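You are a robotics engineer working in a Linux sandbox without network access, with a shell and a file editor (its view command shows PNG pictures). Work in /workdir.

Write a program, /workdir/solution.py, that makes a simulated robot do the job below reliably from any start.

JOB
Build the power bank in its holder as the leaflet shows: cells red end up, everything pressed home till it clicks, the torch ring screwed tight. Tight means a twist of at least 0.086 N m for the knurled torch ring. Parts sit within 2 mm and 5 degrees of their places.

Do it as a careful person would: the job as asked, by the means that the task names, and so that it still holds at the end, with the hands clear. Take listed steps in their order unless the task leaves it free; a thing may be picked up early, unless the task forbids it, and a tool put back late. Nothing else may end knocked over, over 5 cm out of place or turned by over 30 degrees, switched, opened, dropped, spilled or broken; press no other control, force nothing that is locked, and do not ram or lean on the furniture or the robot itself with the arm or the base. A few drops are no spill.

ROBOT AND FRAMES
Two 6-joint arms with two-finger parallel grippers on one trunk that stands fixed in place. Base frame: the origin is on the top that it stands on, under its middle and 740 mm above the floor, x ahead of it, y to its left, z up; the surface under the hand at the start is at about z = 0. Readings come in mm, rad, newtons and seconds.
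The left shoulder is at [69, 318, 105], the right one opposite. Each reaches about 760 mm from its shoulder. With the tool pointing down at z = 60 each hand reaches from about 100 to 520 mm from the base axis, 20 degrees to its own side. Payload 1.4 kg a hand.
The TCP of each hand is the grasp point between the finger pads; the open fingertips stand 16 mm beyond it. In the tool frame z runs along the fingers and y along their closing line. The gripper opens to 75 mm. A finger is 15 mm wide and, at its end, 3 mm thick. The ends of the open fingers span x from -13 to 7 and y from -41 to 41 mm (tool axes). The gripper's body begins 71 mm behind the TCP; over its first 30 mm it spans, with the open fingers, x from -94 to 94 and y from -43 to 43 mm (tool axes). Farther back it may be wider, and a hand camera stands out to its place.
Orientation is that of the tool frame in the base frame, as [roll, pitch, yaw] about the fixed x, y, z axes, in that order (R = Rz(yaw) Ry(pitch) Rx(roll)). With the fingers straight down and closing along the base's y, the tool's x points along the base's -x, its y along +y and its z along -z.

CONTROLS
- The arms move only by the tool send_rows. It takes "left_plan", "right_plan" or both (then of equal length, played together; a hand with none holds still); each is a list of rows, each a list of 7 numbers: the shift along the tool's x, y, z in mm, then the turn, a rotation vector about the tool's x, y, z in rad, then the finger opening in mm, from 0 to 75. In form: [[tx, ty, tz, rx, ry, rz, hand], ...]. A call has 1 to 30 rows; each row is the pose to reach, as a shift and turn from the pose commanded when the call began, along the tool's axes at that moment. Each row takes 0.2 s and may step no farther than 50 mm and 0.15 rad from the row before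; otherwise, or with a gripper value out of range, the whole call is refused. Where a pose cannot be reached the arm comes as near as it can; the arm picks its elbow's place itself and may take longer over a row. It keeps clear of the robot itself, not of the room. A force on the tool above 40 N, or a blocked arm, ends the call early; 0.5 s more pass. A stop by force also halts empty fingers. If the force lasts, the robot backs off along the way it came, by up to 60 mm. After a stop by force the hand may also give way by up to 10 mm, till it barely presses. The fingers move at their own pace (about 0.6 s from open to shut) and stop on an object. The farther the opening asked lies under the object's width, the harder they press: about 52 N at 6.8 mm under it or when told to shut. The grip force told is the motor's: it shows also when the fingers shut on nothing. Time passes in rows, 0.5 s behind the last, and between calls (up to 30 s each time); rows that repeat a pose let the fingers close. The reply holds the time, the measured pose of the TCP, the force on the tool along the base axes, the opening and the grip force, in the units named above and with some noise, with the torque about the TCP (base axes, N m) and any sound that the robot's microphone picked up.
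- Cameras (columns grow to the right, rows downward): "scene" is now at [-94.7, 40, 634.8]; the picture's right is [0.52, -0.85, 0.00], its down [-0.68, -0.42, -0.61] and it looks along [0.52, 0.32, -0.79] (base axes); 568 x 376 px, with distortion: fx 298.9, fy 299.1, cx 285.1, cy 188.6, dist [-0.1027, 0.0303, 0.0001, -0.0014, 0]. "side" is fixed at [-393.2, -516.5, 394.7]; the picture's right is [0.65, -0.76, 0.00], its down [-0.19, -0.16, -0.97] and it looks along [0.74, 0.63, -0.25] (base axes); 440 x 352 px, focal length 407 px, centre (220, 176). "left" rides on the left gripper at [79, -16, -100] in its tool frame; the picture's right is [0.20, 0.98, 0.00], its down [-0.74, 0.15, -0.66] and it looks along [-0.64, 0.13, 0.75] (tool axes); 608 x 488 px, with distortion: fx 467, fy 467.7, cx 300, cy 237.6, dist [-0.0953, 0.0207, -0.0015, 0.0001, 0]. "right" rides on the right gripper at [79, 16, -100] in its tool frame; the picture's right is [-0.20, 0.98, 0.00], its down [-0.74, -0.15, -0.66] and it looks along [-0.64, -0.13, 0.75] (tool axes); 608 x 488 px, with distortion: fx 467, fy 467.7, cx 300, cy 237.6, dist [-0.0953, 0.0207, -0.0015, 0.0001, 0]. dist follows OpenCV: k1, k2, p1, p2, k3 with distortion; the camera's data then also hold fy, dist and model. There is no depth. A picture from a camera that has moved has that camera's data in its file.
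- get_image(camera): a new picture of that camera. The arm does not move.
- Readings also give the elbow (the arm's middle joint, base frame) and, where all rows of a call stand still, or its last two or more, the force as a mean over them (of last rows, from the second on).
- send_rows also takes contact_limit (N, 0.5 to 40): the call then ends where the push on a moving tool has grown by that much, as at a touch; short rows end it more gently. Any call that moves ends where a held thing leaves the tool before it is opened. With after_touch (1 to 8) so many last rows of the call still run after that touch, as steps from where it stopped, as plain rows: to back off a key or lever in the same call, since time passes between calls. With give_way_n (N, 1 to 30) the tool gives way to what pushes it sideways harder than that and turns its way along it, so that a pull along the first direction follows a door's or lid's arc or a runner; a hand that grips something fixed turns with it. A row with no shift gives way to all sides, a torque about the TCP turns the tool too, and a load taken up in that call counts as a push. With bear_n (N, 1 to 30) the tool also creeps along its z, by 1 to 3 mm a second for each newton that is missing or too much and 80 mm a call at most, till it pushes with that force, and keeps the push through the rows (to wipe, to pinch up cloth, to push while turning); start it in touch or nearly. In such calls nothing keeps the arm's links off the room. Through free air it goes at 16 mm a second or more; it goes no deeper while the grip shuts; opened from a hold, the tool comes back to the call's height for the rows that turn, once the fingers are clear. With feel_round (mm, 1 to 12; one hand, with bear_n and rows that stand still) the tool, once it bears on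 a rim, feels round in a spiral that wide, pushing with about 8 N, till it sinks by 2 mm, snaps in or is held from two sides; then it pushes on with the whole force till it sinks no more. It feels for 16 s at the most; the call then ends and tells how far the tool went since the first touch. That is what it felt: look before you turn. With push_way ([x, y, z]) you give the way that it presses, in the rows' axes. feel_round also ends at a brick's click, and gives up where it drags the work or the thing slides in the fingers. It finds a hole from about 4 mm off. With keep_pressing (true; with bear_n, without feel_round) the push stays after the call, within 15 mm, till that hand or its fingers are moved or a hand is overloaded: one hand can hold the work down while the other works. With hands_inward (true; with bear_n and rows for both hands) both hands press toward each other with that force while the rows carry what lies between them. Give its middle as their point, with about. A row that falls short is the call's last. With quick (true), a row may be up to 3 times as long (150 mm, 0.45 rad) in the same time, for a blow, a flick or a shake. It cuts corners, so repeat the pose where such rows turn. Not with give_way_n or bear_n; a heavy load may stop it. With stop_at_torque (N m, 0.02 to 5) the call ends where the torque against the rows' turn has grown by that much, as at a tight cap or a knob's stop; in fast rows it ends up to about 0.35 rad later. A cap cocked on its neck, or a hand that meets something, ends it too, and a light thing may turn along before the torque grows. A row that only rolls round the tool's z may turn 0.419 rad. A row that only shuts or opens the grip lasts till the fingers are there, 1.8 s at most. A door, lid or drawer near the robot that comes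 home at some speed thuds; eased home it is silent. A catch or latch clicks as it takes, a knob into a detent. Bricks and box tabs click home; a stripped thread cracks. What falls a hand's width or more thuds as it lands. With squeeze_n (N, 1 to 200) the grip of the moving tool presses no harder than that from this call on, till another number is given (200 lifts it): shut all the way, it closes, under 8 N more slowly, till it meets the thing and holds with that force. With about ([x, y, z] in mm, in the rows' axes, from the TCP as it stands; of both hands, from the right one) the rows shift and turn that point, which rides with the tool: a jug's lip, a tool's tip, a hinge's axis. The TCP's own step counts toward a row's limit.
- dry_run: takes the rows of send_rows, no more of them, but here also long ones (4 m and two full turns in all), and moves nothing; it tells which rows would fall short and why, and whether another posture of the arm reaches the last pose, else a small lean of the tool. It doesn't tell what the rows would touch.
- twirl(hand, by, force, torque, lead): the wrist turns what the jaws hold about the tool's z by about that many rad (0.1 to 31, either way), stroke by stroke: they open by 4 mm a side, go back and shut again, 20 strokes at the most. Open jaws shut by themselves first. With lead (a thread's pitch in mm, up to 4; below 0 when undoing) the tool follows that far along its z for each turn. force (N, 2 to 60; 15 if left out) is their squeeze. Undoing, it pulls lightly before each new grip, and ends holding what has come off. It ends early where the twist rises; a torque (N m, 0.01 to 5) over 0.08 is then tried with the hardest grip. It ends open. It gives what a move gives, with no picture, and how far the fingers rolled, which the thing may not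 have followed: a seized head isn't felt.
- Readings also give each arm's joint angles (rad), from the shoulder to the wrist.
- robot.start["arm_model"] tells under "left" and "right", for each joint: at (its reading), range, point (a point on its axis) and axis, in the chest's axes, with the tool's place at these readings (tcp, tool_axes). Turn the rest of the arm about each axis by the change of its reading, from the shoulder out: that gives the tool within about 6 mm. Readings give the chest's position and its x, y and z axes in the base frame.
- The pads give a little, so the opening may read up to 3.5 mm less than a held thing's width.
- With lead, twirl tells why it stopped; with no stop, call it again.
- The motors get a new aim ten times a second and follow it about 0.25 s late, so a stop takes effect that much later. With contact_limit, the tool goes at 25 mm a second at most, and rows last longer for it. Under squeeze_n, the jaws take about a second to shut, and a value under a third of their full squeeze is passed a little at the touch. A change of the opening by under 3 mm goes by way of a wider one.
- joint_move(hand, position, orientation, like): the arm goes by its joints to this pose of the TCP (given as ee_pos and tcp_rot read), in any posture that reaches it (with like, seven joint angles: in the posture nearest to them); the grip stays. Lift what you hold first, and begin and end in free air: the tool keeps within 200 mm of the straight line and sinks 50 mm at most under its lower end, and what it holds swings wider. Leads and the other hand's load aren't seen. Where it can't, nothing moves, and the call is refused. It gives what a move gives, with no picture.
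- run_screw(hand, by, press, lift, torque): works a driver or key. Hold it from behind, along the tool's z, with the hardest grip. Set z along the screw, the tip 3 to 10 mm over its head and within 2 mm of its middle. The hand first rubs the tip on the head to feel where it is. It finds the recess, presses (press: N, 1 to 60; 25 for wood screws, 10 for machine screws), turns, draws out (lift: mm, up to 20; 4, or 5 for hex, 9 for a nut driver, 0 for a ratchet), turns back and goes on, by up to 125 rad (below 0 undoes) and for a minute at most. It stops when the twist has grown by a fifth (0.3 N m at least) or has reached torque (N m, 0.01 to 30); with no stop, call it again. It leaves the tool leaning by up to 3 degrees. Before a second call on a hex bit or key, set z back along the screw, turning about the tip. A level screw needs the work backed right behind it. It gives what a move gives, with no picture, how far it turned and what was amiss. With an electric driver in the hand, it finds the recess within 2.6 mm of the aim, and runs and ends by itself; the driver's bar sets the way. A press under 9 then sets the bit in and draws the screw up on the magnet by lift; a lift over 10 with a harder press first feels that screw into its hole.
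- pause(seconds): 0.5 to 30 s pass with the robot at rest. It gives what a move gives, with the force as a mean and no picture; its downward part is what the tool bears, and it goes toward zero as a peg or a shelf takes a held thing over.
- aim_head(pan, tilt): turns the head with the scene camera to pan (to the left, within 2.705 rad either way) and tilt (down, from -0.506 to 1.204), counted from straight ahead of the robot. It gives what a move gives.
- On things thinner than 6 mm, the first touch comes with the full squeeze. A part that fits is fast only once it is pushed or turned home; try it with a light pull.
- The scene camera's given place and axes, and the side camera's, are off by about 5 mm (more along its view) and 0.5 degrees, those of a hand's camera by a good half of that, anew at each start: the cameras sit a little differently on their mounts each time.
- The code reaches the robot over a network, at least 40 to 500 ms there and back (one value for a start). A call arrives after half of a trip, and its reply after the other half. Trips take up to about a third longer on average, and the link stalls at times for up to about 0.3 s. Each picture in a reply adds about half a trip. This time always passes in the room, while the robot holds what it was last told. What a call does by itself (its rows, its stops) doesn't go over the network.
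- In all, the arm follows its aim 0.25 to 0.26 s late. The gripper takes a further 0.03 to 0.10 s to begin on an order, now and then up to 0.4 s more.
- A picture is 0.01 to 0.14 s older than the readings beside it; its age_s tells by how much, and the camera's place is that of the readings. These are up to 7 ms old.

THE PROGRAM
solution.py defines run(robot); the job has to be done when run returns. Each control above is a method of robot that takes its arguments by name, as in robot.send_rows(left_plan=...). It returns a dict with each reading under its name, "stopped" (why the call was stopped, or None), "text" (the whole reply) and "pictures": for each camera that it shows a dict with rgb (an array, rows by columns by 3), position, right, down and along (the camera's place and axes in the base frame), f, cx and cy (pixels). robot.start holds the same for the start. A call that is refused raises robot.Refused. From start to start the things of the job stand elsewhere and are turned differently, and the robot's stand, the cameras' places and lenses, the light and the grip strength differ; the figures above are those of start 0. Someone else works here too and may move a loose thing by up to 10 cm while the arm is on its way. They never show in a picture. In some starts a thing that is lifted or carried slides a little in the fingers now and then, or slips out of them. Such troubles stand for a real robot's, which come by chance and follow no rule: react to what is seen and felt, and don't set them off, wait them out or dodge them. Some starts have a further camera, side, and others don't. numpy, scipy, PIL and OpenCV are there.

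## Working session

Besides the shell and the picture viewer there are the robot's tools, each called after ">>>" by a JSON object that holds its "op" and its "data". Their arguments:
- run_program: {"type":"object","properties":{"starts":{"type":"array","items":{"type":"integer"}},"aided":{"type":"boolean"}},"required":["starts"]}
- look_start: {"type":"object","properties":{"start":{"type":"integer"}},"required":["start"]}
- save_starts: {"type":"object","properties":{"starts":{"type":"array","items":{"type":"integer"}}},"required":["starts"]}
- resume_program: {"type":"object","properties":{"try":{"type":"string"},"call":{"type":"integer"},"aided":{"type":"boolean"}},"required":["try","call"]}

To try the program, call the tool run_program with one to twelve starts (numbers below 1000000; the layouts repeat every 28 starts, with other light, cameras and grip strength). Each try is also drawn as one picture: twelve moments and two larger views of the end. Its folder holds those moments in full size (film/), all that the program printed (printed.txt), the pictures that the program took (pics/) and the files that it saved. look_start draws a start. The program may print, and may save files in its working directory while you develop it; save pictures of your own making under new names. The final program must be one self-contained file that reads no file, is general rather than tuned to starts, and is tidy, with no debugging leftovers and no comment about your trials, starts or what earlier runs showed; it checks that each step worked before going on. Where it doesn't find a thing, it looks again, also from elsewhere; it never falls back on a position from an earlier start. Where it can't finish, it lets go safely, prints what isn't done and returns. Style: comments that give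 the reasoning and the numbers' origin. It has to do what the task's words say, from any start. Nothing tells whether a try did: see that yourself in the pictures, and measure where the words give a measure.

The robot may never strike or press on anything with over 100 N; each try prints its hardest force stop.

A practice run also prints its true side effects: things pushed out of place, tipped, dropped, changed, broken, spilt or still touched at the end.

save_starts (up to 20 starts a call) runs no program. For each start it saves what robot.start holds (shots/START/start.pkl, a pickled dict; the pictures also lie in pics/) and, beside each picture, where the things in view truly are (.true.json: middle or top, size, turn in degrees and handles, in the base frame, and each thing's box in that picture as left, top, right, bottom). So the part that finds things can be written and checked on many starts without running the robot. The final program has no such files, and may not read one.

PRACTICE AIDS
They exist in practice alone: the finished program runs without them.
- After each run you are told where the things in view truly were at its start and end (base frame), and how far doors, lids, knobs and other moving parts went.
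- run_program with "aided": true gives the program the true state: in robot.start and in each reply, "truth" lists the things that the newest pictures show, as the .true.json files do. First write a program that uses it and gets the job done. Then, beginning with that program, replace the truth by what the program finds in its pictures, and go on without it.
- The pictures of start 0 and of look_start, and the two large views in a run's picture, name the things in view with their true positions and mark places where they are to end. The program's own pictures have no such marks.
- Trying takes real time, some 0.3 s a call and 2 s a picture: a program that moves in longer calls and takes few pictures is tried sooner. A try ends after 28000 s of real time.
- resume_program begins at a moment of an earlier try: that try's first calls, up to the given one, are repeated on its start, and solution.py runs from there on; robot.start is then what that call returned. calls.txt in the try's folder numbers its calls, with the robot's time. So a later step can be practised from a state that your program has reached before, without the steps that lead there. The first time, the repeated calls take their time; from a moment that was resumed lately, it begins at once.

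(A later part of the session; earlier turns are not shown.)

```bash
cd /workdir && cat src/40_arm.py src/45_move.py
```

```text
# ----------------------------------------------------------------------------
# The hand's camera, and how far the arm's readings are off.
# ----------------------------------------------------------------------------
# A finger's corners in the tool's frame, y counted from its pad, as measured in the hand's own pictures:
# from the root along the inner far edge to the tip, and back along the outer near edge.
FINGER = np.array([[-47.36, 2.01, -31.2], [-7.8, -0.45, 13.29], [4.5, 0.25, 16.6], [6.01, 2.61, 16.11],
                   [5.96, 7.53, -11.52], [6.13, 20.48, -42.95]])
FINGER_ROOT = np.array([[6, 23, -60], [-75, 2, -62], [-75, 23, -62]])
OPEN = 75.0


def nominal_mount(hand):
    s = 1 if hand == "left" else -1
    along, right = np.array([-0.6428, 0.1335 * s, 0.7543]), np.array([0.2033 * s, 0.979, 0])
    X = shift(78.6, -16.3 * s, -100)
    X[:3, :3] = Rotation.from_matrix(np.c_[right, np.cross(along, right), along]).as_matrix()
    return X


def finger_edges(opening):
    edges = []
    for side in ((1, 1, 1), (1, -1, 1)):
        corners = (FINGER + (0, opening / 2, 0)) * side
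        outs = np.array([(0, -1, 0), (0, -1, 0), (1, 0, 1), (0, 1, 0), (0, 1, 0)]) * side
        for a, b, out, count in zip(corners, corners[1:], outs, (24, 8, 2, 12, 16)):
            edges.append(line(0.9 * a + 0.1 * b, 0.1 * a + 0.9 * b, out, -2 * BRIGHT, count))
    return np.vstack(edges)


def blot(picture, points, grow):
    """Marks what a convex body (its corners, in the camera's frame) hides in the picture."""
    mask = np.zeros(picture.clear.shape, np.uint8)
    hull = cv2.convexHull(np.rint(np.clip(picture.project(points), -3000, 3000)).astype(np.int32))
    cv2.fillConvexPoly(mask, hull, 1)
    cv2.polylines(mask, [hull], True, 1, 2 * grow)
    picture.clear &= mask == 0


def twists(T):
    """How small shifts and turns along the axes of the frame T move the frame that T is given in."""
    R, p = T[:3, :3], T[:3, 3]
    J = np.zeros((6, 6))
    J[:3, :3] = J[3:, 3:] = R
    J[:3, 3:] = np.array([[0, -p[2], p[1]], [p[2], 0, -p[0]], [-p[1], p[0], 0]]) @ R
    return J


def jacobian(hand, q):
    """The tool's pose, and how it shifts and turns along its own axes with each joint."""
    *frames, tool = joint_frames(hand, q)
    frames = inv(tool) @ frames
    axes = frames[range(6), :3, JOINT_AXIS]
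    return tool, np.vstack([np.cross(frames[:, :3, 3], axes).T, axes.T])


class ArmModel:
    """Where the tool and its camera truly are at given joint readings."""

    # What each error is expected to be, in sixes: the base's pose, the joints' zeros, their scales,
    # the tool's pose on the wrist and the camera's pose on its mount. The 2 to 6 degrees by which the task says
    # the hand is off lie mostly in the wrist's pitch.
    SIGMA = np.r_[30, 30, 30, np.array([0.7, 0.9, 0.2, 1, 1, 1, 4.5, 1.5, 2]) * DEG, 0.004, 0.008, 0.005, 0.007, 0.012, 0.002,
                  1.5, 1.5, 1.0, 0.3 * DEG, 0.3 * DEG, 1.5 * DEG, 1.6, 1.6, 3.0, [0.3 * DEG] * 3]
    PLAY = np.array([0.1, 0.07, 0.07, 0.1, 0.1, 0.07]) * DEG  # the gears' play, which the motors do not read

    def __init__(self, hand):
        self.hand, self.nominal = hand, nominal_mount(hand)
        self.set(np.zeros(len(self.SIGMA)))

    def set(self, errors):
        self.errors = errors
        foot = shift(*ARM_BASE[self.hand])
        self.base = foot @ from_vec(errors[:6]) @ inv(foot)
        self.zero, self.scale = errors[6:12], 1 + errors[12:18]
        self.wrist = from_vec(errors[18:24])
        self.mount = self.nominal @ from_vec(errors[24:])

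    def links(self, q):
        """The angles at which the links truly stand. The errors act through the joints: each is off by as much as
        gives the tool's error to first order, which is much when the arm is stretched."""
        tool, J = jacobian(self.hand, q)
        return q + np.linalg.solve(J, to_vec(inv(tool) @ self.base @ tool_at(self.hand, q * self.scale + self.zero) @ self.wrist))

    def tool(self, q):
        return tool_at(self.hand, self.links(q))

    def rough_joints(self, T):
        q = joints_for(self.hand, inv(self.base) @ T @ inv(self.wrist))
        return None if q is None else (q - self.zero) / self.scale

    def joints(self, T):
        """The readings at which the tool has the pose T, which must be in reach."""
        aim = T
        for _ in range(3):
            aim = T @ inv(self.tool(self.rough_joints(aim))) @ aim
        return self.rough_joints(aim)

    def rooms(self, T):
        """How far (rad) each joint is from its end at this tool pose, as read and in truth; below 0 out of reach.
        Once the elbow reads 1.4 times straighter than it is, stretching it gains nothing."""
        read, true = both = self.rough_joints(T), joints_for(self.hand, T)
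        if read is None or true is None:
            return -np.ones(6)
        rooms = np.minimum(both - JOINT_LOW, JOINT_HIGH - both).min(0)
        rooms[2] = min(rooms[2], 3 * (read[2] - STRETCHED) - 2.2 * (true[2] - STRETCHED))
        return rooms

    def slopes(self, q, frame):
        """How the camera moves with each error, as shifts and turns in a given frame."""
        F = [inv(frame) @ self.base @ T for T in joint_frames(self.hand, q * self.scale + self.zero)]
        joints = np.column_stack([twists(T)[:, 3 + axis] for T, axis in zip(F, JOINT_AXIS)])
        return np.hstack([twists(inv(frame) @ shift(*ARM_BASE[self.hand])), joints, joints * q,
                          twists(F[6] @ self.wrist), twists(F[6] @ self.wrist @ self.mount)])

    def miss_ahead(self):
        """How far the tool is from where it is read when it works straight ahead, and how that changes with each error."""
        T = shift(*ARM_BASE[self.hand]) @ shift(320, 0, -25)
        q = joints_for(self.hand, T @ DOWN)
        return (self.tool(q) - T)[:3, 3], self.slopes(q, T)[:3] * (np.arange(len(self.SIGMA)) < 24)

    def scatter(self, slopes):
        """The covariance of what the model cannot know of one pose."""
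        J = slopes[:, 6:12] * self.PLAY
        return J @ J.T + np.linalg.inv(spread(0.15, 0.15, 0.15, 0.04, 0.04, 0.03))


class Calibration:
    """Finds the holder's pose and both arms' errors together, from all pictures of the holder and the fingers."""

    HOLDER_SIGMA = np.array([5.0, 5.0, 2 * DEG])  # how well the scene camera gives its x, y and yaw

    def __init__(self, models, holder):
        self.models, self.holder, self.first = models, holder, holder
        self.holder_views, self.finger_views = [], []
        self.sigma = np.r_[self.HOLDER_SIGMA, ArmModel.SIGMA, ArmModel.SIGMA]
        self.covariance = np.diag(self.sigma ** 2)

    def columns(self, model):
        count = len(model.SIGMA)
        return np.r_[:3, 3 + count * self.models.index(model) + np.arange(count)]

    def expect(self, model, q):
        """The holder's pose in the camera's frame, how the unknowns move it, and its scatter."""
        slopes = model.slopes(q, self.holder)
        return inv(model.tool(q) @ model.mount) @ self.holder, np.c_[np.eye(6)[:, [0, 1, 5]], -slopes], model.scatter(slopes)

    def prior(self, model, q):
        pose, J, scatter = self.expect(model, q)
        k = self.columns(model)
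        return pose, np.linalg.inv(scatter + J @ self.covariance[np.ix_(k, k)] @ J.T)

    def solve(self, rounds=2):
        for _ in range(rounds):
            moved = to_vec(inv(self.first) @ self.holder)[[0, 1, 5]]
            A = np.diag(self.sigma ** -2.0)
            b = -A @ np.concatenate([moved] + [model.errors for model in self.models])
            for model in self.models:  # however large the errors are, they leave the tool within some 2 mm there
                k, (miss, J) = self.columns(model)[3:], model.miss_ahead()
                A[np.ix_(k, k)] += J.T @ J / 2 ** 2
                b[k] -= J.T @ miss / 2 ** 2
            terms = [(self.columns(model), fit, *self.expect(model, q)) for model, q, fit in self.holder_views]
            terms += [(self.columns(model)[-6:], fit, inv(model.mount), -twists(model.mount),
                       np.linalg.inv(spread(0.1, 0.1, 0.1, 0.3, 0.3, 0.3))) for model, fit in self.finger_views]
            for k, fit, pose, J, scatter in terms:
                miss = to_vec(inv(pose) @ fit.pose)
                soften = np.linalg.inv(np.eye(6) + fit.info @ scatter)
                info = soften @ fit.info
                trust = 1 / (1 + miss @ info @ miss / 40) if len(self.holder_views) > 6 else 1
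                A[np.ix_(k, k)] += trust * J.T @ info @ J
                b[k] += trust * J.T @ (info @ miss + soften @ fit.pull)
            self.covariance = np.linalg.inv(A)
            step = self.covariance @ b
            self.holder = self.holder @ flat(step[0], step[1], 0, step[2])
            for model in self.models:
                model.set(model.errors + step[self.columns(model)[3:]])


# ----------------------------------------------------------------------------
# Moving one arm.
# ----------------------------------------------------------------------------
TIP = shift(2, 0, 16.6)  # the fingers' lowest point, with which they press
PARKED = np.array([0, -50, 5, -60, 0, 0]) * DEG  # leaning back, out of the scene camera's view and the other arm's way
WRIST = shift(-44, 0, -240)  # the end of the forearm, in the tool's frame
# The gripper's body (as the task gives it), its camera and its wrist, as points in the tool's frame.
BODY = np.array([(x, y, z) for x in range(-94, 12, 21) for y in range(-44, 45, 22) for z in (-71, -101)]
                + [(x, y, z) for x, z in ((45, -100), (70, -95), (94, -86), (105, -105), (75, -135)) for y in range(-42, 43, 21)]
                + [(-44 + 42 * np.cos(a), 42 * np.sin(a), z) for a in np.arange(8) * np.pi / 4 for z in (-140, -190)])


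@functools.lru_cache(maxsize=None)
def finger_points(opening):
    outline = np.vstack([FINGER, FINGER[:2] + [(0, 14, 0), (0, 4, 0)], FINGER_ROOT])
    pairs = ((1, 0), (7, 6), (7, 3), (2, 4), (3, 4), (4, 5), (5, 10))
    points = np.vstack([np.linspace(outline[a], outline[b], 6) for a, b in pairs]) + (0, opening / 2, 0)
    return np.vstack([points, points * (1, -1, 1)])


class Trouble(Exception):
    """A step did not go as planned."""


class Arm:
    # How far a joint's aim has to lie beyond it before friction lets it follow (measured by stepping to and fro).
    STICK = np.array([0.45, 0.7, 0.6, 0.66, 0.62, 0.55]) * DEG
    # How far a motor reads ahead of its link while it pulls, as the hand's camera shows.
    WIND_UP = np.array([0.14, 0, 0, 0.15, 0.11, 0.04]) * DEG
    STIFFNESS = np.array([90, 90, 90, 10, 10, 10])  # N m per rad, measured by pressing on the holder

    def __init__(self, robot, hand):
        self.robot, self.hand = robot, hand
        self.model = ArmModel(hand)
        self.clicked = False  # whether a part was heard to snap home
        self.aim = None  # the joints of the commanded pose
        self.astray = True  # whether the commanded pose is only roughly known, as after a stop
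        self.read(robot.start)
        self.opening = OPEN
        self.aloft_opening = None  # a height, and the opening that the fingers are to take when they get there
        self.lags = []  # of each free move: the joints, the way each went last, and how far it stayed behind its aim
        self.local = np.eye(4)  # what the last pictures of the work add to the model
        self.sure = None  # the inverse covariance of that
        self.thing, self.held, self.girth = None, None, 0  # what the fingers hold, its pose in the tool's frame, and its width there
        self.view = None  # the last picture of that, with it masked

    def read(self, reply, swung=0):
        """Takes the joints from both their own readings and the tool's, which are rounded apart.
        swung is the way in which the first joint has just been turned."""
        self.reply = reply
        q = read_joints(reply, self.hand)
        tool, J = jacobian(self.hand, q)
        JW = J.T @ spread(0.18, 0.18, 0.18, 0.04, 0.04, 0.04)
        q += np.linalg.solve(JW @ J + np.eye(6) / (0.04 * DEG) ** 2, JW @ to_vec(inv(tool) @ read_pose(reply, self.hand)))
        if not self.astray:
            q -= self.WIND_UP * np.r_[swung, np.tanh((self.aim - q)[1:] / (0.5 * DEG))]
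            if not swung:  # its motor bears no weight and wanders in the play, while the arm stays put
                q[0] = np.clip(self.q[0], q[0] - 0.25 * DEG, q[0] + 0.25 * DEG)
        self.q = q
        self.width = reply[self.hand + "_grip_width"]
        self.clicked |= any(word in str(reply.get("heard")) for word in ("snap", "click"))

    @property
    def pose(self):
        return self.local @ self.model.tool(self.q)

    @property
    def load(self):
        """The hand and what it holds, as points in the tool's frame."""
        return np.vstack([finger_points(self.opening), BODY] + ([apply(self.held, self.thing.kind.corners)] if self.thing else []))

    def friction(self, q):
        """For each joint near the posture q: the lead of its aim that makes up for its weight, and the lead that
        overcomes its friction. Fitted to the moves so far, near and recent ones counting most."""
        if not self.lags:
            return np.zeros(6), self.STICK
        at, way, lag = np.array(self.lags[-80:]).transpose(1, 0, 2)
        near = 0.02 + np.exp(-(((at - q) / [1.5, 0.25, 0.25, 0.3, 0.3, 0.6]) ** 2).sum(1) / 2)
        weight = (near * 0.96 ** np.arange(len(near))[::-1])[:, None] * abs(way)
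        n, cross = weight.sum(0), (weight * way).sum(0)
        a, b = (weight * (lag - way * self.STICK)).sum(0), (weight * (way * lag - self.STICK)).sum(0)
        det = (n + 0.3) * (n + 1) - cross ** 2
        return (a * (n + 1) - b * cross) / det, self.STICK + (b * (n + 0.3) - a * cross) / det

    def room(self, T):
        return self.model.rooms(inv(self.local) @ T).min()

    def joints(self, T):
        if self.room(T) < 0.015:
            raise Trouble("a pose is out of reach")
        return self.model.joints(inv(self.local) @ T)

    def learn_aim(self, rise=0.0):
        """Rows count from the commanded pose, which is not told; a joint_move to where the tool is sets it."""
        T = shift(z=rise) @ tool_at(self.hand, self.q + self.friction(self.q)[0])
        self.read(self.robot.joint_move(hand=self.hand, position=T[:3, 3].tolist(),
                                        orientation=Rotation.from_matrix(T[:3, :3]).as_euler("xyz").tolist(),
                                        like=list(self.reply[self.hand + "_joint angles"])))
        self.aim, self.astray = joints_for(self.hand, T), False

    def rows(self, aims):
        origin, rows, last = inv(tool_at(self.hand, self.aim)), [], np.zeros(3)
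        for q in aims:
            v = to_vec(origin @ tool_at(self.hand, q))
            beyond = v[3:] * (1 - 2 * np.pi / max(np.linalg.norm(v[3:]), 1e-9))  # the same turn, counted past a half turn
            last = v[3:] if np.linalg.norm(last) < 2 else min(v[3:], beyond, key=lambda w: np.linalg.norm(w - last))
            rows.append([*v[:3].tolist(), *last.tolist(), float(self.opening)])
        return {self.hand + "_plan": rows}

    def send(self, aims, swung=0, **options):
        """Plays joint aims, one a row."""
        for first in range(0, len(aims), 30):
            plan = self.rows(aims[first:first + 30])
            for q, row in zip(aims[first:], *plan.values()):
                if self.aloft_opening and (self.model.tool(q) @ TIP)[2, 3] > self.aloft_opening[0]:
                    self.opening, self.aloft_opening = self.aloft_opening[1], None
                row[6] = float(self.opening)
            reply = self.robot.send_rows(**plan, **options)
            self.aim = aims[first:first + 30][-1]
            self.read(reply, swung)
            stopped = reply["stopped"] or next((key for key in reply if "out of reach" in key), None)
            if stopped:
                self.aim, self.astray = self.q, True
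                raise Trouble("the arm was stopped: " + str(stopped))

    def allows(self, path, then=()):
        """Whether the robot, which keeps clear of itself, would follow this path and then take these postures."""
        picked = np.unique(np.linspace(0, len(path) - 1, 22).round().astype(int))
        try:
            return not any("fall short" in key for key in self.robot.dry_run(**self.rows([path[i] for i in picked] + list(then))))
        except self.robot.Refused:
            return False

    def steps(self, a, path, pace=1.0):
        """Splits a path of joint angles into rows; at pace 1 they keep under the limits of 50 mm and 0.15 rad
        by what the friction's lead may add. Nor do the shoulder and the elbow turn faster than that."""
        rows = []
        for b in path:
            poses = [tool_at(self.hand, a + (b - a) * t) for t in np.linspace(0, 1, 7)]
            moves = np.array([to_vec(inv(T) @ U) for T, U in zip(poses, poses[1:])])
            longest = max(np.linalg.norm(moves[:, :3], axis=1).max() / 44, np.linalg.norm(moves[:, 3:], axis=1).max() / 0.135)
            count = int(max(6 * longest, abs(b - a)[1:3].max() / 0.135) / pace) + 1
            rows += [a + (b - a) * i / count for i in range(1, count + 1)]
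            a = b
        return rows

    def follow(self, path, pace=1.0, free=True, bear=0.0):
        """Moves through a list of joint readings, each joint's aim leading it by what its friction takes.
        free says that the tool touches nothing, so that the friction can be learnt from the move;
        bear is a force with which the fingertips press down meanwhile. Gives how far each joint fell short."""
        rows = np.array(self.steps(self.q, path, pace))
        moves = np.diff(np.vstack([self.q, rows]), axis=0)
        ways = np.sign(moves) * (abs(moves) > 1e-4)
        for before, way in zip(ways, ways[1:]):  # a joint that has arrived keeps half its lead, so its play stays taken up
            way += 0.5 * np.sign(before) * (way == 0)
        rest, stick = self.friction(rows[-1])
        slack = rows + rest + ([bear * self.per_newton(q, TIP) for q in rows] if bear else 0)
        aims = list(slack + ways * stick)
        if abs(moves[-1]).max() > 0.03:  # ease out, lest the arm overshoot
            aims.insert(-1, aims[-1] - 0.25 * moves[-1])
        if len(aims) == 1:  # the robot ignores steps under a millimetre, so take a run-up within the friction
            aims.insert(0, slack[0] - moves[0] - 0.3 * ways[0] * stick)
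        last = aims[-1]
        aims += [last] * 2 + [slack[-1] + 0.45 * np.sign(ways[-1]) * stick]  # wait for the arm, then slacken so that it cannot creep
        self.send(self.steps(self.aim, aims, 1.09), np.sign(ways[-1, 0]))
        if free:
            self.lags.append((self.q, np.trunc(ways[-1]), last - np.clip(self.q, rows[-1] - 0.6 * DEG, rows[-1] + 0.6 * DEG)))
        LOG[-1][3]['follow'] = (rows[-1], self.q, moves[-1], last - rows[-1], self.hand, free)  #D
        return rows[-1] - self.q

    def straight(self, *poses, **options):
        """Moves along straight lines through these true poses."""
        path, T = [], self.pose
        for U in poses:
            v = to_vec(inv(T) @ U)
            count = int(np.linalg.norm(v[:3]) / 20) + 1
            path += [self.joints(T @ from_vec(v * i / count)) for i in range(1, count + 1)]
            T = U
        self.follow(path, **options)

    def outward(self, T):
        """The level way from the arm's base to the tool, and the distance."""
        way = (T[:3, 3] - ARM_BASE[self.hand]) * (1, 1, 0)
        return way / np.linalg.norm(way), np.linalg.norm(way)

    def leaning(self, T):
        """The joints for a pose on the way. Where the arm cannot hold it, the fingers lean outward till it can,
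        while the wrist keeps its distance from the arm's base."""
        way = self.outward(T @ WRIST)[0]
        lean = from_vec([0, 0, 0, *np.cross(way, (0, 0, 2 * DEG))])
        for _ in range(40):
            if self.model.rooms(T)[1:4].min() > 0.05:
                return np.clip(self.model.joints(T), JOINT_LOW + 0.03, JOINT_HIGH - 0.03)
            T = shift(*T[:3, 3]) @ lean @ shift(*-T[:3, 3]) @ T
            T = shift(*way * np.clip(170 - self.outward(T @ WRIST)[1], 0, 12)) @ T
        raise Trouble("a pose on the way is out of reach")

    def aloft(self, q, height, load):
        """The joints q, raised if need be till the hand and its load (points in the tool's frame) clear this height."""
        for _ in range(3):
            T = self.model.tool(q)
            rise = height - apply(T, load)[:, 2].min()
            if rise > 1:
                q = self.leaning(shift(z=rise) @ T)
        return q

    def way_up(self, q, height, load, swing):
        """Straight up from q. Before a swing the hand also comes within 400 mm of its base,
        where it passes what stands at the back of the table."""
        low = apply(self.model.tool(q), load)[:, 2].min()
        path = [q]
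        for z in np.linspace(low, height, int(max(height - low, 0) / 22) + 2)[1:] if low < height - 1 else ():
            path.append(self.aloft(path[-1], z, load))
        path += path[-1:] * 2 * (len(path) > 1)  # the arm trails its aim, and would cut the corner
        T = self.model.tool(path[-1])
        way, reach = self.outward(T)
        if swing and low < height + 100 and reach > 400:
            path += [self.aloft(self.leaning(shift(*way * (400 - reach) * t) @ T), height + 20, load) for t in (0.5, 1)]
        return path

    def route(self, goal, height, start=None):
        """A path to the joints goal: up, across above this height, and down."""
        start, load = self.q if start is None else start, self.load
        swing = apart(self.model.tool(goal), self.model.tool(start)) > 80
        up, down = self.way_up(start, height, load, swing), self.way_up(goal, height, load, swing)
        across = [self.aloft(q, height, load) for q in self.steps(up[-1], [down[-1]], 0.9)]
        return up[1:] + across + down[-2::-1]

    def clear_route(self, goal, height, then=()):
        """A path to the joints goal that the robot allows, as well as the postures after it; else None.
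        Where the robot itself is in the way, the wrist turns straight ahead of the arm."""
        path = self.route(goal, height)
        if self.allows(path, then):
            return path
        ends = [self.aloft(q, height + 70 * (self.thing is not None), TIP[None, :3, 3]) for q in (self.q, goal)]
        if max(abs(q[0]) for q in ends) > 0.7:
            ends = [np.r_[np.clip(q[0], -0.7, 0.7), q[1:]] for q in ends]
            path = self.route(ends[0], height) + self.route(ends[1], height, ends[0]) + self.route(goal, height, ends[1])
            if self.allows(path, then):
                return path
        return None

    def can_reach(self, postures, opening, height):
        before, self.opening = self.opening, opening
        path = self.clear_route(postures[0], height, postures[1:])
        self.opening = before
        return path is not None

    def travel(self, goal, height, opening=None):
        """Goes to the joints goal, and sets the fingers to an opening once they are up. Tells whether there was a way."""
        path = self.clear_route(goal, height)
        if path:
            self.local, self.sure = np.eye(4), None
            self.aloft_opening = None if opening is None else (height - 12, opening)
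            self.follow(path)
        return bool(path)

    def above(self, T, height):
        """The joints from which the shoulder alone lowers the tool by that height to the pose T."""
        return self.joints(T) - np.eye(6)[1] * height / (self.outward(T)[1] - 20)

    def need(self, point, goal):
        """What the shoulder and the wrist's joints must do to bring a frame that rides on the tool to goal (place and yaw),
        and how far off it lands (x, y, yaw) by the shoulder alone."""
        level = inv(goal) @ shift(*goal[:3, 3])
        q, free, kept = self.q.copy(), [1, 3, 4, 5], [0, 1, 2, 5]
        for _ in range(3):
            at = self.model.tool(q) @ point @ level
            J = self.model.slopes(q, at)[kept, 6:12]
            q[free] += np.linalg.solve(J[:, free], to_vec(inv(self.local @ at) @ goal @ level)[kept])
        return q - self.q, (J[:, 3:] @ (q - self.q)[3:])[[0, 1, 3]]

    def nudge(self, need, **options):
        """Moves some joints a little, while friction holds the others still."""
        self.follow([self.q + need], 0.12, **options)

    def line_up(self, point, goal, within, yaw_within):
        """Trims the wrist till the shoulder alone would bring the point to its goal."""
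        for tries in range(5):
            need, off = self.need(point, goal)
            if np.hypot(*off[:2]) < within + 0.06 * tries and abs(off[2]) < yaw_within:
                break
            self.nudge(np.where(abs(need) > [9, 9, 9, within / 450, within / 320, 0.7 * yaw_within], need, 0))
        log(" lined", tries, off * [1, 1, 57.3])  #D

    def lower(self, point, goal, within=0.4, tries=1, **options):
        """Lowers the point to its goal's height by the shoulder alone, which keeps it on a known arc."""
        for _ in range(tries):
            self.nudge(self.need(point, goal)[0] * np.eye(6)[1], **options)
            if abs((self.pose @ point)[2, 3] - goal[2, 3]) < within:
                break

    def per_newton(self, q, point):
        """How far each joint's aim has to lie beyond it for a point of the tool to press straight down with 1 N."""
        return -self.model.slopes(q, shift(*(self.model.tool(q) @ point)[:3, 3]))[2, 6:12] / 1000 / self.STIFFNESS

    def push(self, force, point, travel):
        """Presses straight down with a point of the tool, which is expected to sink by travel, and eases off to 2 N.
        Each joint's aim is set beyond it by just what gives its share of the force, so that the soft wrist
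        neither folds nor shoves sideways."""
        end = self.joints(shift(z=-max(travel, 0)) @ self.pose)
        rest, stick = self.friction(end)
        lead = rest + stick * np.clip((end - self.q) / (0.5 * DEG), -1, 1)
        per_newton = self.per_newton(end, point)
        aims = [self.q + lead + t * (end - self.q + force * per_newton) for t in np.arange(1, 6) / 5]
        aims += [aims[-1]] * 3 + [end + rest + f * per_newton for f in (force / 2, 2)]
        self.send(self.steps(self.aim, aims))

    def twist(self, torque):
        """Twists clockwise with this torque (N m), by setting the last joint's aim just so far beyond it.
        Gives what is left of the torque once the joint has followed as far as it can."""
        rest, stick = self.friction(self.q)
        start, lead = self.q + rest, np.eye(6)[5] * (torque / self.STIFFNESS[5] + np.sign(torque) * stick[5])
        self.send([start - share * lead for share in (0.3, 0.6, 1, 1, 1)])
        return torque - self.STIFFNESS[5] * (start - rest - self.q)[5]

    def grip(self, opening, **options):
        self.opening = opening
        self.send([self.aim], **options)

    def let_go(self, wider):
        self.thing = None
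        self.grip(self.girth + wider)

    def look(self):
        """A picture of the hand's camera, placed by the model, with the fingers masked."""
        picture = Picture(self.robot.get_image(camera=self.hand)["pictures"][self.hand])
        picture.pose = self.pose @ self.model.mount
        picture.clear[round(0.83 * picture.height):] = False  # the gripper's rails
        for side in ((1, 1, 1), (1, -1, 1)):
            corners = (np.vstack([FINGER, FINGER_ROOT]) + (0, self.width / 2, 0)) * side
            for piece in ([0, 1, 2, 3, 4], [0, 4, 5, 6, 7, 8]):
                blot(picture, apply(inv(self.model.mount), corners[piece]), 4)
        return picture
```

```bash
cd /workdir && cat src/50_find.py src/55_bench.py
```

```text
# ----------------------------------------------------------------------------
# Finding things in a picture.
# ----------------------------------------------------------------------------
def peaks(score, least, apart):
    """Rows and columns of the local maxima above least, the highest first."""
    top = (score > least) & (score == cv2.dilate(score, np.ones((apart, apart), np.uint8)))
    return sorted(zip(*np.nonzero(top)), key=lambda at: -score[at])


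def find_holders(picture):
    """Poses at which the scene picture may show the holder, the likeliest first: a white frame
    that is brighter on all four sides than both the black foot in it and the mat round it."""
    step = 3.0  # mm, about a pixel
    y, x = np.meshgrid(np.arange(-750, 750, step), np.arange(100, 600, step))
    uv = picture.pixels(np.stack([x, y, np.full(x.shape, HOLDER_TOP)], -1))
    blue = np.log(sample(picture.smooth, uv)[..., 2] + 12)
    v, u = np.meshgrid(*[np.arange(-36, 37) * step] * 2)
    yaws, scores = np.arange(0, 180, 6) * DEG, []
    for yaw in yaws:
        a, b = u * np.cos(yaw) + v * np.sin(yaw), v * np.cos(yaw) - u * np.sin(yaw)

        def mean(where):
            return cv2.filter2D(blue, -1, where.astype(np.float32) / where.sum())

        foot = np.maximum(*[mean((abs(a - s * 27) < 26) & (abs(b) < 20)) for s in (-1, 1)])
        frame = np.array([mean((abs(a - s * 68) < 5) & (abs(b) < 24)) for s in (-1, 1)]
                         + [mean((abs(b - s * 35) < 4) & (abs(a) < 60)) for s in (-1, 1)])
        mat = np.array([mean((abs(a - s * 90) < 7) & (abs(b) < 30)) for s in (-1, 1)]
                       + [mean((abs(b - s * 56) < 7) & (abs(a) < 60)) for s in (-1, 1)])
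        scores.append(np.minimum(0.7 * (frame.min(0) - foot), np.median(frame - mat, 0)) * picture.sees(uv))
    scores = np.array(scores, np.float32)
    found = []
    for at in peaks(scores.max(0), 0.2, 21)[:4]:
        guess = inv(picture.pose) @ flat(x[at], y[at], 0, yaws[scores.argmax(0)[at]])
        fit = Fit(picture, holder_edges, guess, spread(4, 4, 0.1, 0.1, 0.1, 4), (3, 2))
        T = picture.pose @ fit.pose
        found.append((scores.max(0)[at] * fit.share, flat(T[0, 3], T[1, 3], 0, yaw_of(T))))
        log("holder?", vec(found[-1][1]), round(scores.max(0)[at], 2), round(fit.share, 2))  #D
    return [T for _, T in sorted(found, key=lambda pair: -pair[0])]


class TopView:
    """A picture laid out on a level grid, in which the edges of a thing are sought at every place and turn."""

    def __init__(self, picture, step):
        self.picture, self.step, self.levels, self.maps = picture, step, {}, {}
        u, v = np.meshgrid(np.linspace(0, picture.width, 5), np.linspace(0, 0.83 * picture.height, 5))
        shown = np.vstack([picture.on_plane(np.c_[u.ravel(), v.ravel()], z)[:, :2] for z in (0, 65)])
        shown = np.clip(shown, picture.pose[:2, 3] - 420, picture.pose[:2, 3] + 420)
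        low, high = shown.min(0) - 20, shown.max(0) + 20
        self.y, self.x = np.meshgrid(np.arange(low[1], high[1], step), np.arange(low[0], high[0], step))

    def level(self, z):
        """The slopes along x and y of the colours' logarithms on the plane at height z, over two steps of the grid."""
        if z not in self.levels:
            uv = self.picture.pixels(np.stack([self.x, self.y, np.full(self.x.shape, z)], -1))
            log = np.log(sample(self.picture.smooth, uv) + 12)
            shown = cv2.erode(self.picture.sees(uv).astype(np.float32), None)[..., None]
            self.levels[z] = [cv2.Sobel(log, -1, 1 - k, k, scale=0.25) * shown for k in (1, 0)]
        return self.levels[z]

    def edge_map(self, z, colour, sector, border):
        """How well (0 to 100) an edge of this colour shows within a step of each place, facing one of 16 ways."""
        key = (round(z / 3) * 3, tuple(colour), border)
        if key not in self.maps:
            gx, gy = (slope @ np.float32(colour if colour.any() else 4 * BRIGHT) for slope in self.level(key[0]))
            strength, way = cv2.cartToPolar(-gx, -gy)
            strength = np.uint8(np.clip(250 * strength - 30, 0, 100))
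            way = np.uint8(np.rint(way * 32 / np.pi))
            period = 64 if colour.any() else 32
            self.maps[key] = [np.pad(cv2.dilate(strength * ((way + np.uint8(67 - 4 * k)) % period <= 6), None), border).astype(np.uint16)
                              for k in range(16)]
        return self.maps[key][sector % 16]

    def search(self, kind, most):
        """The level poses at which the most of a kind's edges show."""
        border, (rows, columns) = int(np.linalg.norm(kind.size[:2]) / 2 / self.step) + 2, self.x.shape
        yaws = [0.0] if kind.round else np.arange(0, kind.period * DEG, 4 * self.step / kind.size[0])
        scores = np.zeros((len(yaws), rows, columns), np.uint16)
        for score, yaw in zip(scores, yaws):
            places = np.rint(apply(turn(2, yaw), kind.template[:, :3]) / self.step).astype(int) + border
            sectors = np.rint((np.arctan2(kind.template[:, 7], kind.template[:, 6]) + yaw) * 8 / np.pi).astype(int)
            for edge, (i, j, _), sector in zip(kind.template, places, sectors):
                score += self.edge_map(edge[2] + kind.rests[0], edge[9:], sector, border)[i:i + rows, j:j + columns]
        best = cv2.GaussianBlur(scores.max(0).astype(np.float32), (0, 0), 0.7) / (100 * len(kind.template))
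        return [flat(self.x[at], self.y[at], kind.rests[0], yaws[scores[:, at[0], at[1]].argmax()])
                for at in peaks(best, 0.15, int(kind.size[1] / self.step))[:most]]


class Thing:
    """A thing on the table. merit says how surely it is one, weight how well its pose is known."""

    def __init__(self, kind, pose, merit=1.0, weight=0.0):
        self.kind, self.pose, self.merit, self.weight = kind, pose, merit, weight
        self.tries = 0  # how often it was gone for in vain

    @property
    def box(self):
        return self.pose, self.kind.size


def leeway(kind):
    """How far a thing's pose may be from a guess at it. The board may lean on something; a lying cell hardly shows its height."""
    return spread(8, 8, 6, 6, 6, 4) if kind is BOARD else spread(5, 5, 0.2 if kind is LYING_CELL else 2, 1, 1, 3)


def sightings(picture, kinds, expected=None):
    """The things of these kinds in a hand's picture; one that is expected is also sought just where it was.
    Other things that look alike fit by up to 0.6 of their edges."""
    views = {False: TopView(picture, 2.0), True: TopView(picture, 1.0)}
    for kind in kinds:
        eye, reaches = picture.pose[:3, 3], (5, 3, 2) if kind.round else (10, 6, 3, 2)
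        fits = [max((Fit(picture, kind.edges, inv(picture.pose) @ shift(*(T[:3, 3] - eye) * (z - T[2, 3]) / (T[2, 3] - eye[2])) @ T, leeway(kind), reaches)
                     for z in kind.rests), key=lambda fit: fit.count) for T in views[kind.round].search(kind, kind.count + 3)]
        again = [best_fit(picture, kind.edges, inv(picture.pose) @ expected.pose, leeway(kind), (4, 8), around(4))] if expected and expected.kind is kind else []
        for fit in fits + again:
            whole, ease = fit.count / len(kind.edges(inv(fit.pose)[:3, 3])), 0.1 * (fit in again)
            if fit.share > 0.62 - ease and whole > 0.45 - ease:
                yield Thing(kind, picture.pose @ fit.pose, (2 * fit.share + whole) / 3, whole ** 2 / np.linalg.norm(fit.pose[:3, 3]))


# ----------------------------------------------------------------------------
# The work bench: where the holder and the parts are.
# ----------------------------------------------------------------------------
# The robot's fixed parts as boxes (pose and size; round if as long as wide): the head's post, which leans back, and the arms' bases.
ROBOT = [(shift(5, 0), (115, 115, 50)), (shift(10, 0) @ turn(1, -0.2), (70, 70, 700)),
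         *[(shift(*base[:2]), (100, 100, 140)) for base in ARM_BASE.values()]]


class Bench:
    # The hand's views of the holder for calibrating: the tool's yaw, outward lean and sideways lean (degrees)
    # and the camera's distance. They turn each wrist joint both ways and keep the fingers above the parts.
    VANTAGES = ((-90, 0, 0, 250), (-50, 15, 10, 260), (0, 0, -15, 240), (0, 5, 10, 270), (50, -12, 0, 225),
                (100, 10, 10, 240), (80, 0, 0, 225))

    def __init__(self, robot):
        self.robot = robot
        self.arms = [Arm(robot, hand) for hand in ARM_BASE]
        self.lenses = {}  # a picture of each hand, to tell what it would see from elsewhere
        self.calibration = None
        self.busy = None  # the arm that is not parked
        self.seen = []  # what was taken for a loose part or a rack
        self.blocks = []  # the tray's blocks, as boxes
        self.built = []  # the parts in the holder, with their poses in its frame

    @property
    def holder(self):
        return self.calibration.holder

    @property
    def things(self):
        return [thing for kind in KINDS for thing in self.known(kind)]

    @property
    def stack(self):
        """The height of the work in the holder, with 7 mm for the pins, sockets or neck on its top part."""
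        return max([19.0] + [thing.pose[2, 3] + thing.kind.size[2] + 7 for thing in self.built])

    @property
    def ceiling(self):
        """The height above which the hand and its load may cross: the tallest part, the sleeve, stands 80 high."""
        return max(95.0, self.stack + 12)

    def work_edges(self, eye):
        """The edges of the holder and of the large parts in it, less what they hide of each other."""
        owners = [(None, holder_edges(eye))]
        for thing in self.built:
            if thing.merit and thing.kind in (GREY_SPACER, ORANGE_SPACER, SLEEVE, COVER):
                owners.append((thing, moved(thing.pose, thing.kind.edges, eye)))
        return np.vstack([edges[~self.behind(eye, edges[:, :3], [thing.box for thing in self.built if thing is not owner])]
                          for owner, edges in owners])

    @staticmethod
    def behind(eye, points, boxes):
        """Which points these boxes hide from the eye."""
        found = np.zeros(len(points), bool)
        for pose, size in boxes:
            found |= hidden(apply(inv(pose), eye), apply(inv(pose), points), np.multiply(size, (-0.5, -0.5, 0)), np.multiply(size, (0.5, 0.5, 1)))
        return found

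    def park(self):
        if self.busy:
            self.busy.travel(PARKED, self.ceiling)
        self.busy = None

    def use(self, arm):
        """One arm works at a time."""
        if arm is not self.busy:
            self.park()
        self.busy = arm

    def travel(self, arm, q, opening=None):
        self.use(arm)
        if not arm.travel(q, self.ceiling, opening):
            raise Trouble("the robot itself is in the way")

    def visit(self, arm, q):
        """A picture from the posture q, or None if the robot itself is in the way."""
        self.use(arm)
        return arm.look() if arm.travel(q, self.ceiling, OPEN) else None

    def find_holder(self):
        for arm in self.arms:
            arm.learn_aim(rise=15)
            self.travel(arm, PARKED)
            self.busy, self.lenses[arm] = None, arm.look()
        pan = self.robot.start["head pan, tilt"][0]
        for aside in (0.0, -0.6, 0.6):
            self.robot.aim_head(pan=pan + aside, tilt=0.98)
            for guess in find_holders(Picture(self.robot.get_image(camera="scene")["pictures"]["scene"]))[:2]:
                for arm in self.arms:
                    arm.model.set(0 * arm.model.errors)
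                self.calibration = Calibration([arm.model for arm in self.arms], guess)
                self.arms.sort(key=lambda arm: arm.outward(guess)[1])
                if self.calibrate(self.arms[0]):
                    # The other arm joins in only where it is near enough to look at the holder.
                    if self.arms[1].outward(guess)[1] > 540 or not self.calibrate(self.arms[1]):
                        del self.arms[1]
                    return
        raise Trouble("the holder was not found")

    def calibrate(self, arm):
        """Looks at the holder from several sides, first from high up. Tells whether it is there."""
        middle = apply(self.holder, [(0, 0, HOLDER_TOP)])
        corners = apply(self.holder, [(x, y, HOLDER_TOP) for x in (-75, 0, 75) for y in (-40, 0, 40)])
        if not any(self.view_holder(*view) for views in self.overviews(corners, [arm], 2) for view in views):
            return False
        way = arm.outward(self.holder)[0]
        for yaw, out, side, distance in self.VANTAGES:
            T = turn(2, np.arctan2(way[1], way[0])) @ turn(1, -out * DEG) @ turn(0, side * DEG) @ turn(2, yaw * DEG) @ DOWN
            ahead = apply(T @ arm.model.mount, [(0, -0.22 * distance, distance)])  # in the picture's free half
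            T = shift(*(middle - ahead)[0]) @ T
            T = shift(*way * max(0, 175 - arm.outward(T @ WRIST)[1])) @ T  # keeps the wrist off the arm itself
            if arm.room(T) > -0.3:
                self.view_holder(arm, arm.aloft(arm.leaning(T), self.ceiling, finger_points(OPEN)))
        log("errors", arm.hand, (arm.model.errors / arm.model.SIGMA).round(1), vec(self.holder))  #D
        return True

    def view_holder(self, arm, q):
        """Adds a picture of the fingers and the holder to the calibration. Tells whether the holder was in it."""
        picture, calibration = self.visit(arm, q), self.calibration
        if picture is None:
            return False
        first = not any(model is arm.model for model, *_ in calibration.holder_views)
        masked, picture.clear = picture.clear, np.ones_like(picture.clear)
        J = twists(inv(arm.model.mount))
        fit = Fit(picture, lambda eye: finger_edges(OPEN), inv(arm.model.mount), J.T @ spread(2, 2, 3, 0.3, 0.3, 0.3) @ J,
                  (20, 16, 12, 8, 5, 3, 2) if first else (6, 3, 2))
        if fit.share > 0.5:
            calibration.finger_views.append((arm.model, fit))
        fingers = fit.share  #D
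        picture.clear = masked
        guess, prior = calibration.prior(arm.model, arm.q)
        fit = best_fit(picture, holder_edges, guess, prior / 4, (14,), around(9, 6 if first else 1))
        keep(arm, picture, "holder", fit=fit.pose)  #D
        log("cal", round(fingers, 2), round(fit.share, 2), fit.count, vec(inv(guess) @ fit.pose))  #D
        if fit.share < 0.62 or fit.count < 40:
            return False
        calibration.holder_views.append((arm.model, arm.q, fit))
        calibration.solve(3)
        return True

    def lookouts(self, arm):
        """Postures in which the hand's camera looks down from 300 to 400 mm, near the arm or farther out.
        Toward the middle the head's post ends the swing."""
        inward = -1 if arm.hand == "left" else 1
        postures = ((-12, 17, 0, 22), (-12, 17, 0, 0), (2, -10, 14, 22), (8, -32, 30, 22))
        for swing, (shoulder, elbow, lean, roll), side in itertools.product(range(-119, 78, 7), postures, (-1, 1)):
            q = np.array([inward * swing, shoulder, elbow, -lean - shoulder - elbow, roll * side, -90 * side]) * DEG
            q = arm.leaning(arm.model.tool(q))
            if (roll or swing > 60) and self.clearance(apply(arm.model.tool(q), BODY), self.fixtures()) > 45:
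                yield q

    def overviews(self, points, arms, rounds):
        """Rounds of few lookouts (arm and joints); with each round every point is seen from one place more."""
        choices, shown = [], []
        for arm in arms:
            lens = self.lenses[arm]
            margin = cv2.distanceTransform(np.pad(lens.clear, 1).astype(np.uint8), cv2.DIST_L2, 3)
            for q in self.lookouts(arm):
                P = apply(inv(arm.model.tool(q) @ arm.model.mount), points)
                inside = sample(margin, lens.project(P)[None] + 1)[0]
                choices.append((arm, q))
                shown.append((inside > 30) * (P[:, 2] < 520) * (1 + inside / 3000))
        shown, wanted = np.array(shown), np.zeros(len(points))
        for _ in range(rounds):
            wanted, picked = wanted + 1, []
            while (shown @ (wanted > 0)).max() > 0.004 * len(points):
                best = (shown @ (wanted > 0)).argmax()
                wanted, shown[best] = wanted - (shown[best] > 0), 0
                picked.append(choices[best])
            yield sorted(picked, key=lambda view: (view[0] is not self.busy, view[1][5], view[1][0] * view[1][5]))

    def fixtures(self):
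        """What stands in the room: the robot, the leaflet on its stand behind the holder, and the walls at their nearest."""
        x, y = self.holder[:2, 3]
        return [*ROBOT, (shift(x + 270, y + 35) @ turn(1, 0.2) @ shift(200), (400, 490, 900)),
                (shift(x + 620, y), (400, 3000, 900)), (shift(x, y + 750), (3000, 400, 900))]

    def holder_boxes(self):
        return [(self.holder, (150, 80, 15)), (self.holder, (117, 54, self.stack))]

    def obstacles(self, *ignored):
        return self.fixtures() + self.holder_boxes() + self.blocks + [thing.box for thing in self.things if thing not in ignored]

    @staticmethod
    def clearance(points, boxes):
        """The least distance of the points from the boxes; below 0 inside one."""
        least = np.inf
        for pose, size in boxes:
            out = abs(apply(inv(pose), points) - (0, 0, size[2] / 2))
            out = np.c_[np.hypot(*out.T[:2]), out[:, 2]] - np.array(size[1:]) / 2 if size[0] == size[1] else out - np.array(size) / 2
            least = min(least, (np.linalg.norm(np.maximum(out, 0), axis=1) + np.minimum(out.max(1), 0)).min())
        return least

    def zone(self):
        """Points all over the stretch of table on which the job's parts may lie."""
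        x, y = self.holder[:2, 3]
        points = np.array([(a, b, 30.0) for a in np.arange(-20, x + 330, 25) for b in np.arange(y - 420, y + 360, 25)])
        return points[np.min([np.linalg.norm(points[:, :2] - base[:2], axis=1) for base in [*ARM_BASE.values(), (0, 0)]], 0) > 70]

    def wanted(self, kind):
        if kind is LYING_CELL:  # a standing one can look the same, so these are sought only when none stands any more
            return self.wanted(CELL) if len(self.built) > 1 and not self.known(CELL) else 0
        return kind.count - sum(thing.kind is kind for thing in self.built)

    def known(self, kind, least=0.0):
        """The surest things of a kind, as many as the job still has."""
        found = sorted((thing for thing in self.seen if thing.kind is kind and thing.merit > least), key=lambda thing: -thing.merit)
        return found if kind is CELL and self.wanted(kind) else found[:self.wanted(kind)]

    def note(self, picture, expected=None):
        """Brings the list of things up to date with a picture, and gives those that it shows."""
        shown = []
        for new in sorted(sightings(picture, [kind for kind in KINDS if self.wanted(kind)], expected), key=lambda thing: -thing.merit):
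            if self.clearance([new.pose[:3, 3] * (1, 1, 0) + (0, 0, 7)], self.fixtures() + self.holder_boxes()) < 0:
                continue  # the work itself, or a drawing on the leaflet
            same = [thing for thing in self.seen if thing.kind is new.kind and apart(thing.pose, new.pose) < 16 + new.kind.size[0] / 6]
            old = min(same, key=lambda thing: apart(thing.pose, new.pose), default=None)
            if old is None:
                self.seen.append(new)
            elif old not in shown:
                old.merit = max(old.merit, new.merit)
                if new.weight > 0.5 * old.weight:
                    old.pose, old.weight = new.pose, new.weight
            shown.append(old or new)
        for thing in [thing for thing in self.seen if thing not in shown and thing.kind is not RACK]:
            top = apply(thing.pose, thing.kind.corners[thing.kind.corners[:, 2] > 0] * (1.3, 1.3, 1))
            clear = picture.sees(picture.pixels(top), 15) & ~self.behind(picture.pose[:3, 3], top, self.obstacles(thing))
            if clear.all() and 60 < apply(inv(picture.pose), top)[:, 2].mean() < 270:
                self.seen.remove(thing)  # it would be in plain view, so it is gone
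        return shown

    def survey(self, points, rounds, counts):
        """Looks over these points of the table, round by round, till so many things of each kind are known.
        Within a round only sure ones count: the best false sightings reach a merit of 0.8."""
        def enough(least):
            return all(len(self.known(kind, least)) >= count for kind, count in counts.items()) or self.known(LYING_CELL, least)

        for views in self.overviews(points, self.arms, rounds) if len(points) and not enough(0) else ():
            for view in itertools.takewhile(lambda view: not enough(0.8), views):
                picture = self.visit(*view)
                if picture:
                    self.note(picture)
                    keep(view[0], picture, "survey")  #D
            log(" surveyed", [len(self.known(kind)) for kind in counts])  #D
            if enough(0):
                break

    def take_stock(self):
        self.survey(self.zone(), 2, {kind: kind.count for kind in KINDS})
        # The tray's three blocks stand in a row, 74 mm apart, with the contact plates on the first two.
        for blue, red in itertools.product(self.known(BLUE_PLATE), self.known(RED_PLATE)):
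            if abs(apart(blue.pose, red.pose) - 74) < 12:
                side = np.sign((inv(blue.pose) @ red.pose)[1, 3])
                tray = flat(*red.pose[:2, 3], 0, yaw_of(blue.pose) + wrap(yaw_of(red.pose) - yaw_of(blue.pose), np.pi) / 2)
                self.blocks = [(tray, (140, 214, 3)), (tray @ shift(0, 74 * side), (44, 24, 12))]

    def search(self, kind, near):
        """Looks for a thing that is missing: first round the place where it last was, then everywhere."""
        zone = self.zone()
        self.survey(zone[np.linalg.norm((zone - near[:3, 3])[:, :2], axis=1) < 125], 2, {kind: 1})
        self.survey(zone, 3, {kind: 1})

    def fix(self, arm, picture):
        """Corrects the arm's pose by a picture of the work."""
        prior = self.calibration.prior(arm.model, arm.q)[1] / 4 if arm.sure is None else arm.sure
        guess = inv(picture.pose) @ self.holder
        fit = best_fit(picture, self.work_edges, guess, prior, (4, 10))
        keep(arm, picture, "fix", fit=fit.pose, built=[(t.kind.name, t.pose) for t in self.built])  #D
        log(" fix", round(fit.share, 2), fit.count, vec(inv(guess) @ fit.pose), "sd", np.sqrt(np.diag(np.linalg.inv(fit.info + prior)))[:3])  #D
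        if fit.count > 8 and fit.share > 0.45 + 3 / fit.count:
            if arm.sure is None and fit.count > 20:
                self.calibration.holder_views.append((arm.model, arm.q, fit))
                self.calibration.solve(1)
            arm.local = self.holder @ inv(arm.model.tool(arm.q) @ arm.model.mount @ fit.pose)
            arm.sure = np.linalg.inv(np.linalg.inv(prior + fit.info) + self.calibration.expect(arm.model, arm.q)[2])
            picture.pose = arm.pose @ arm.model.mount
```

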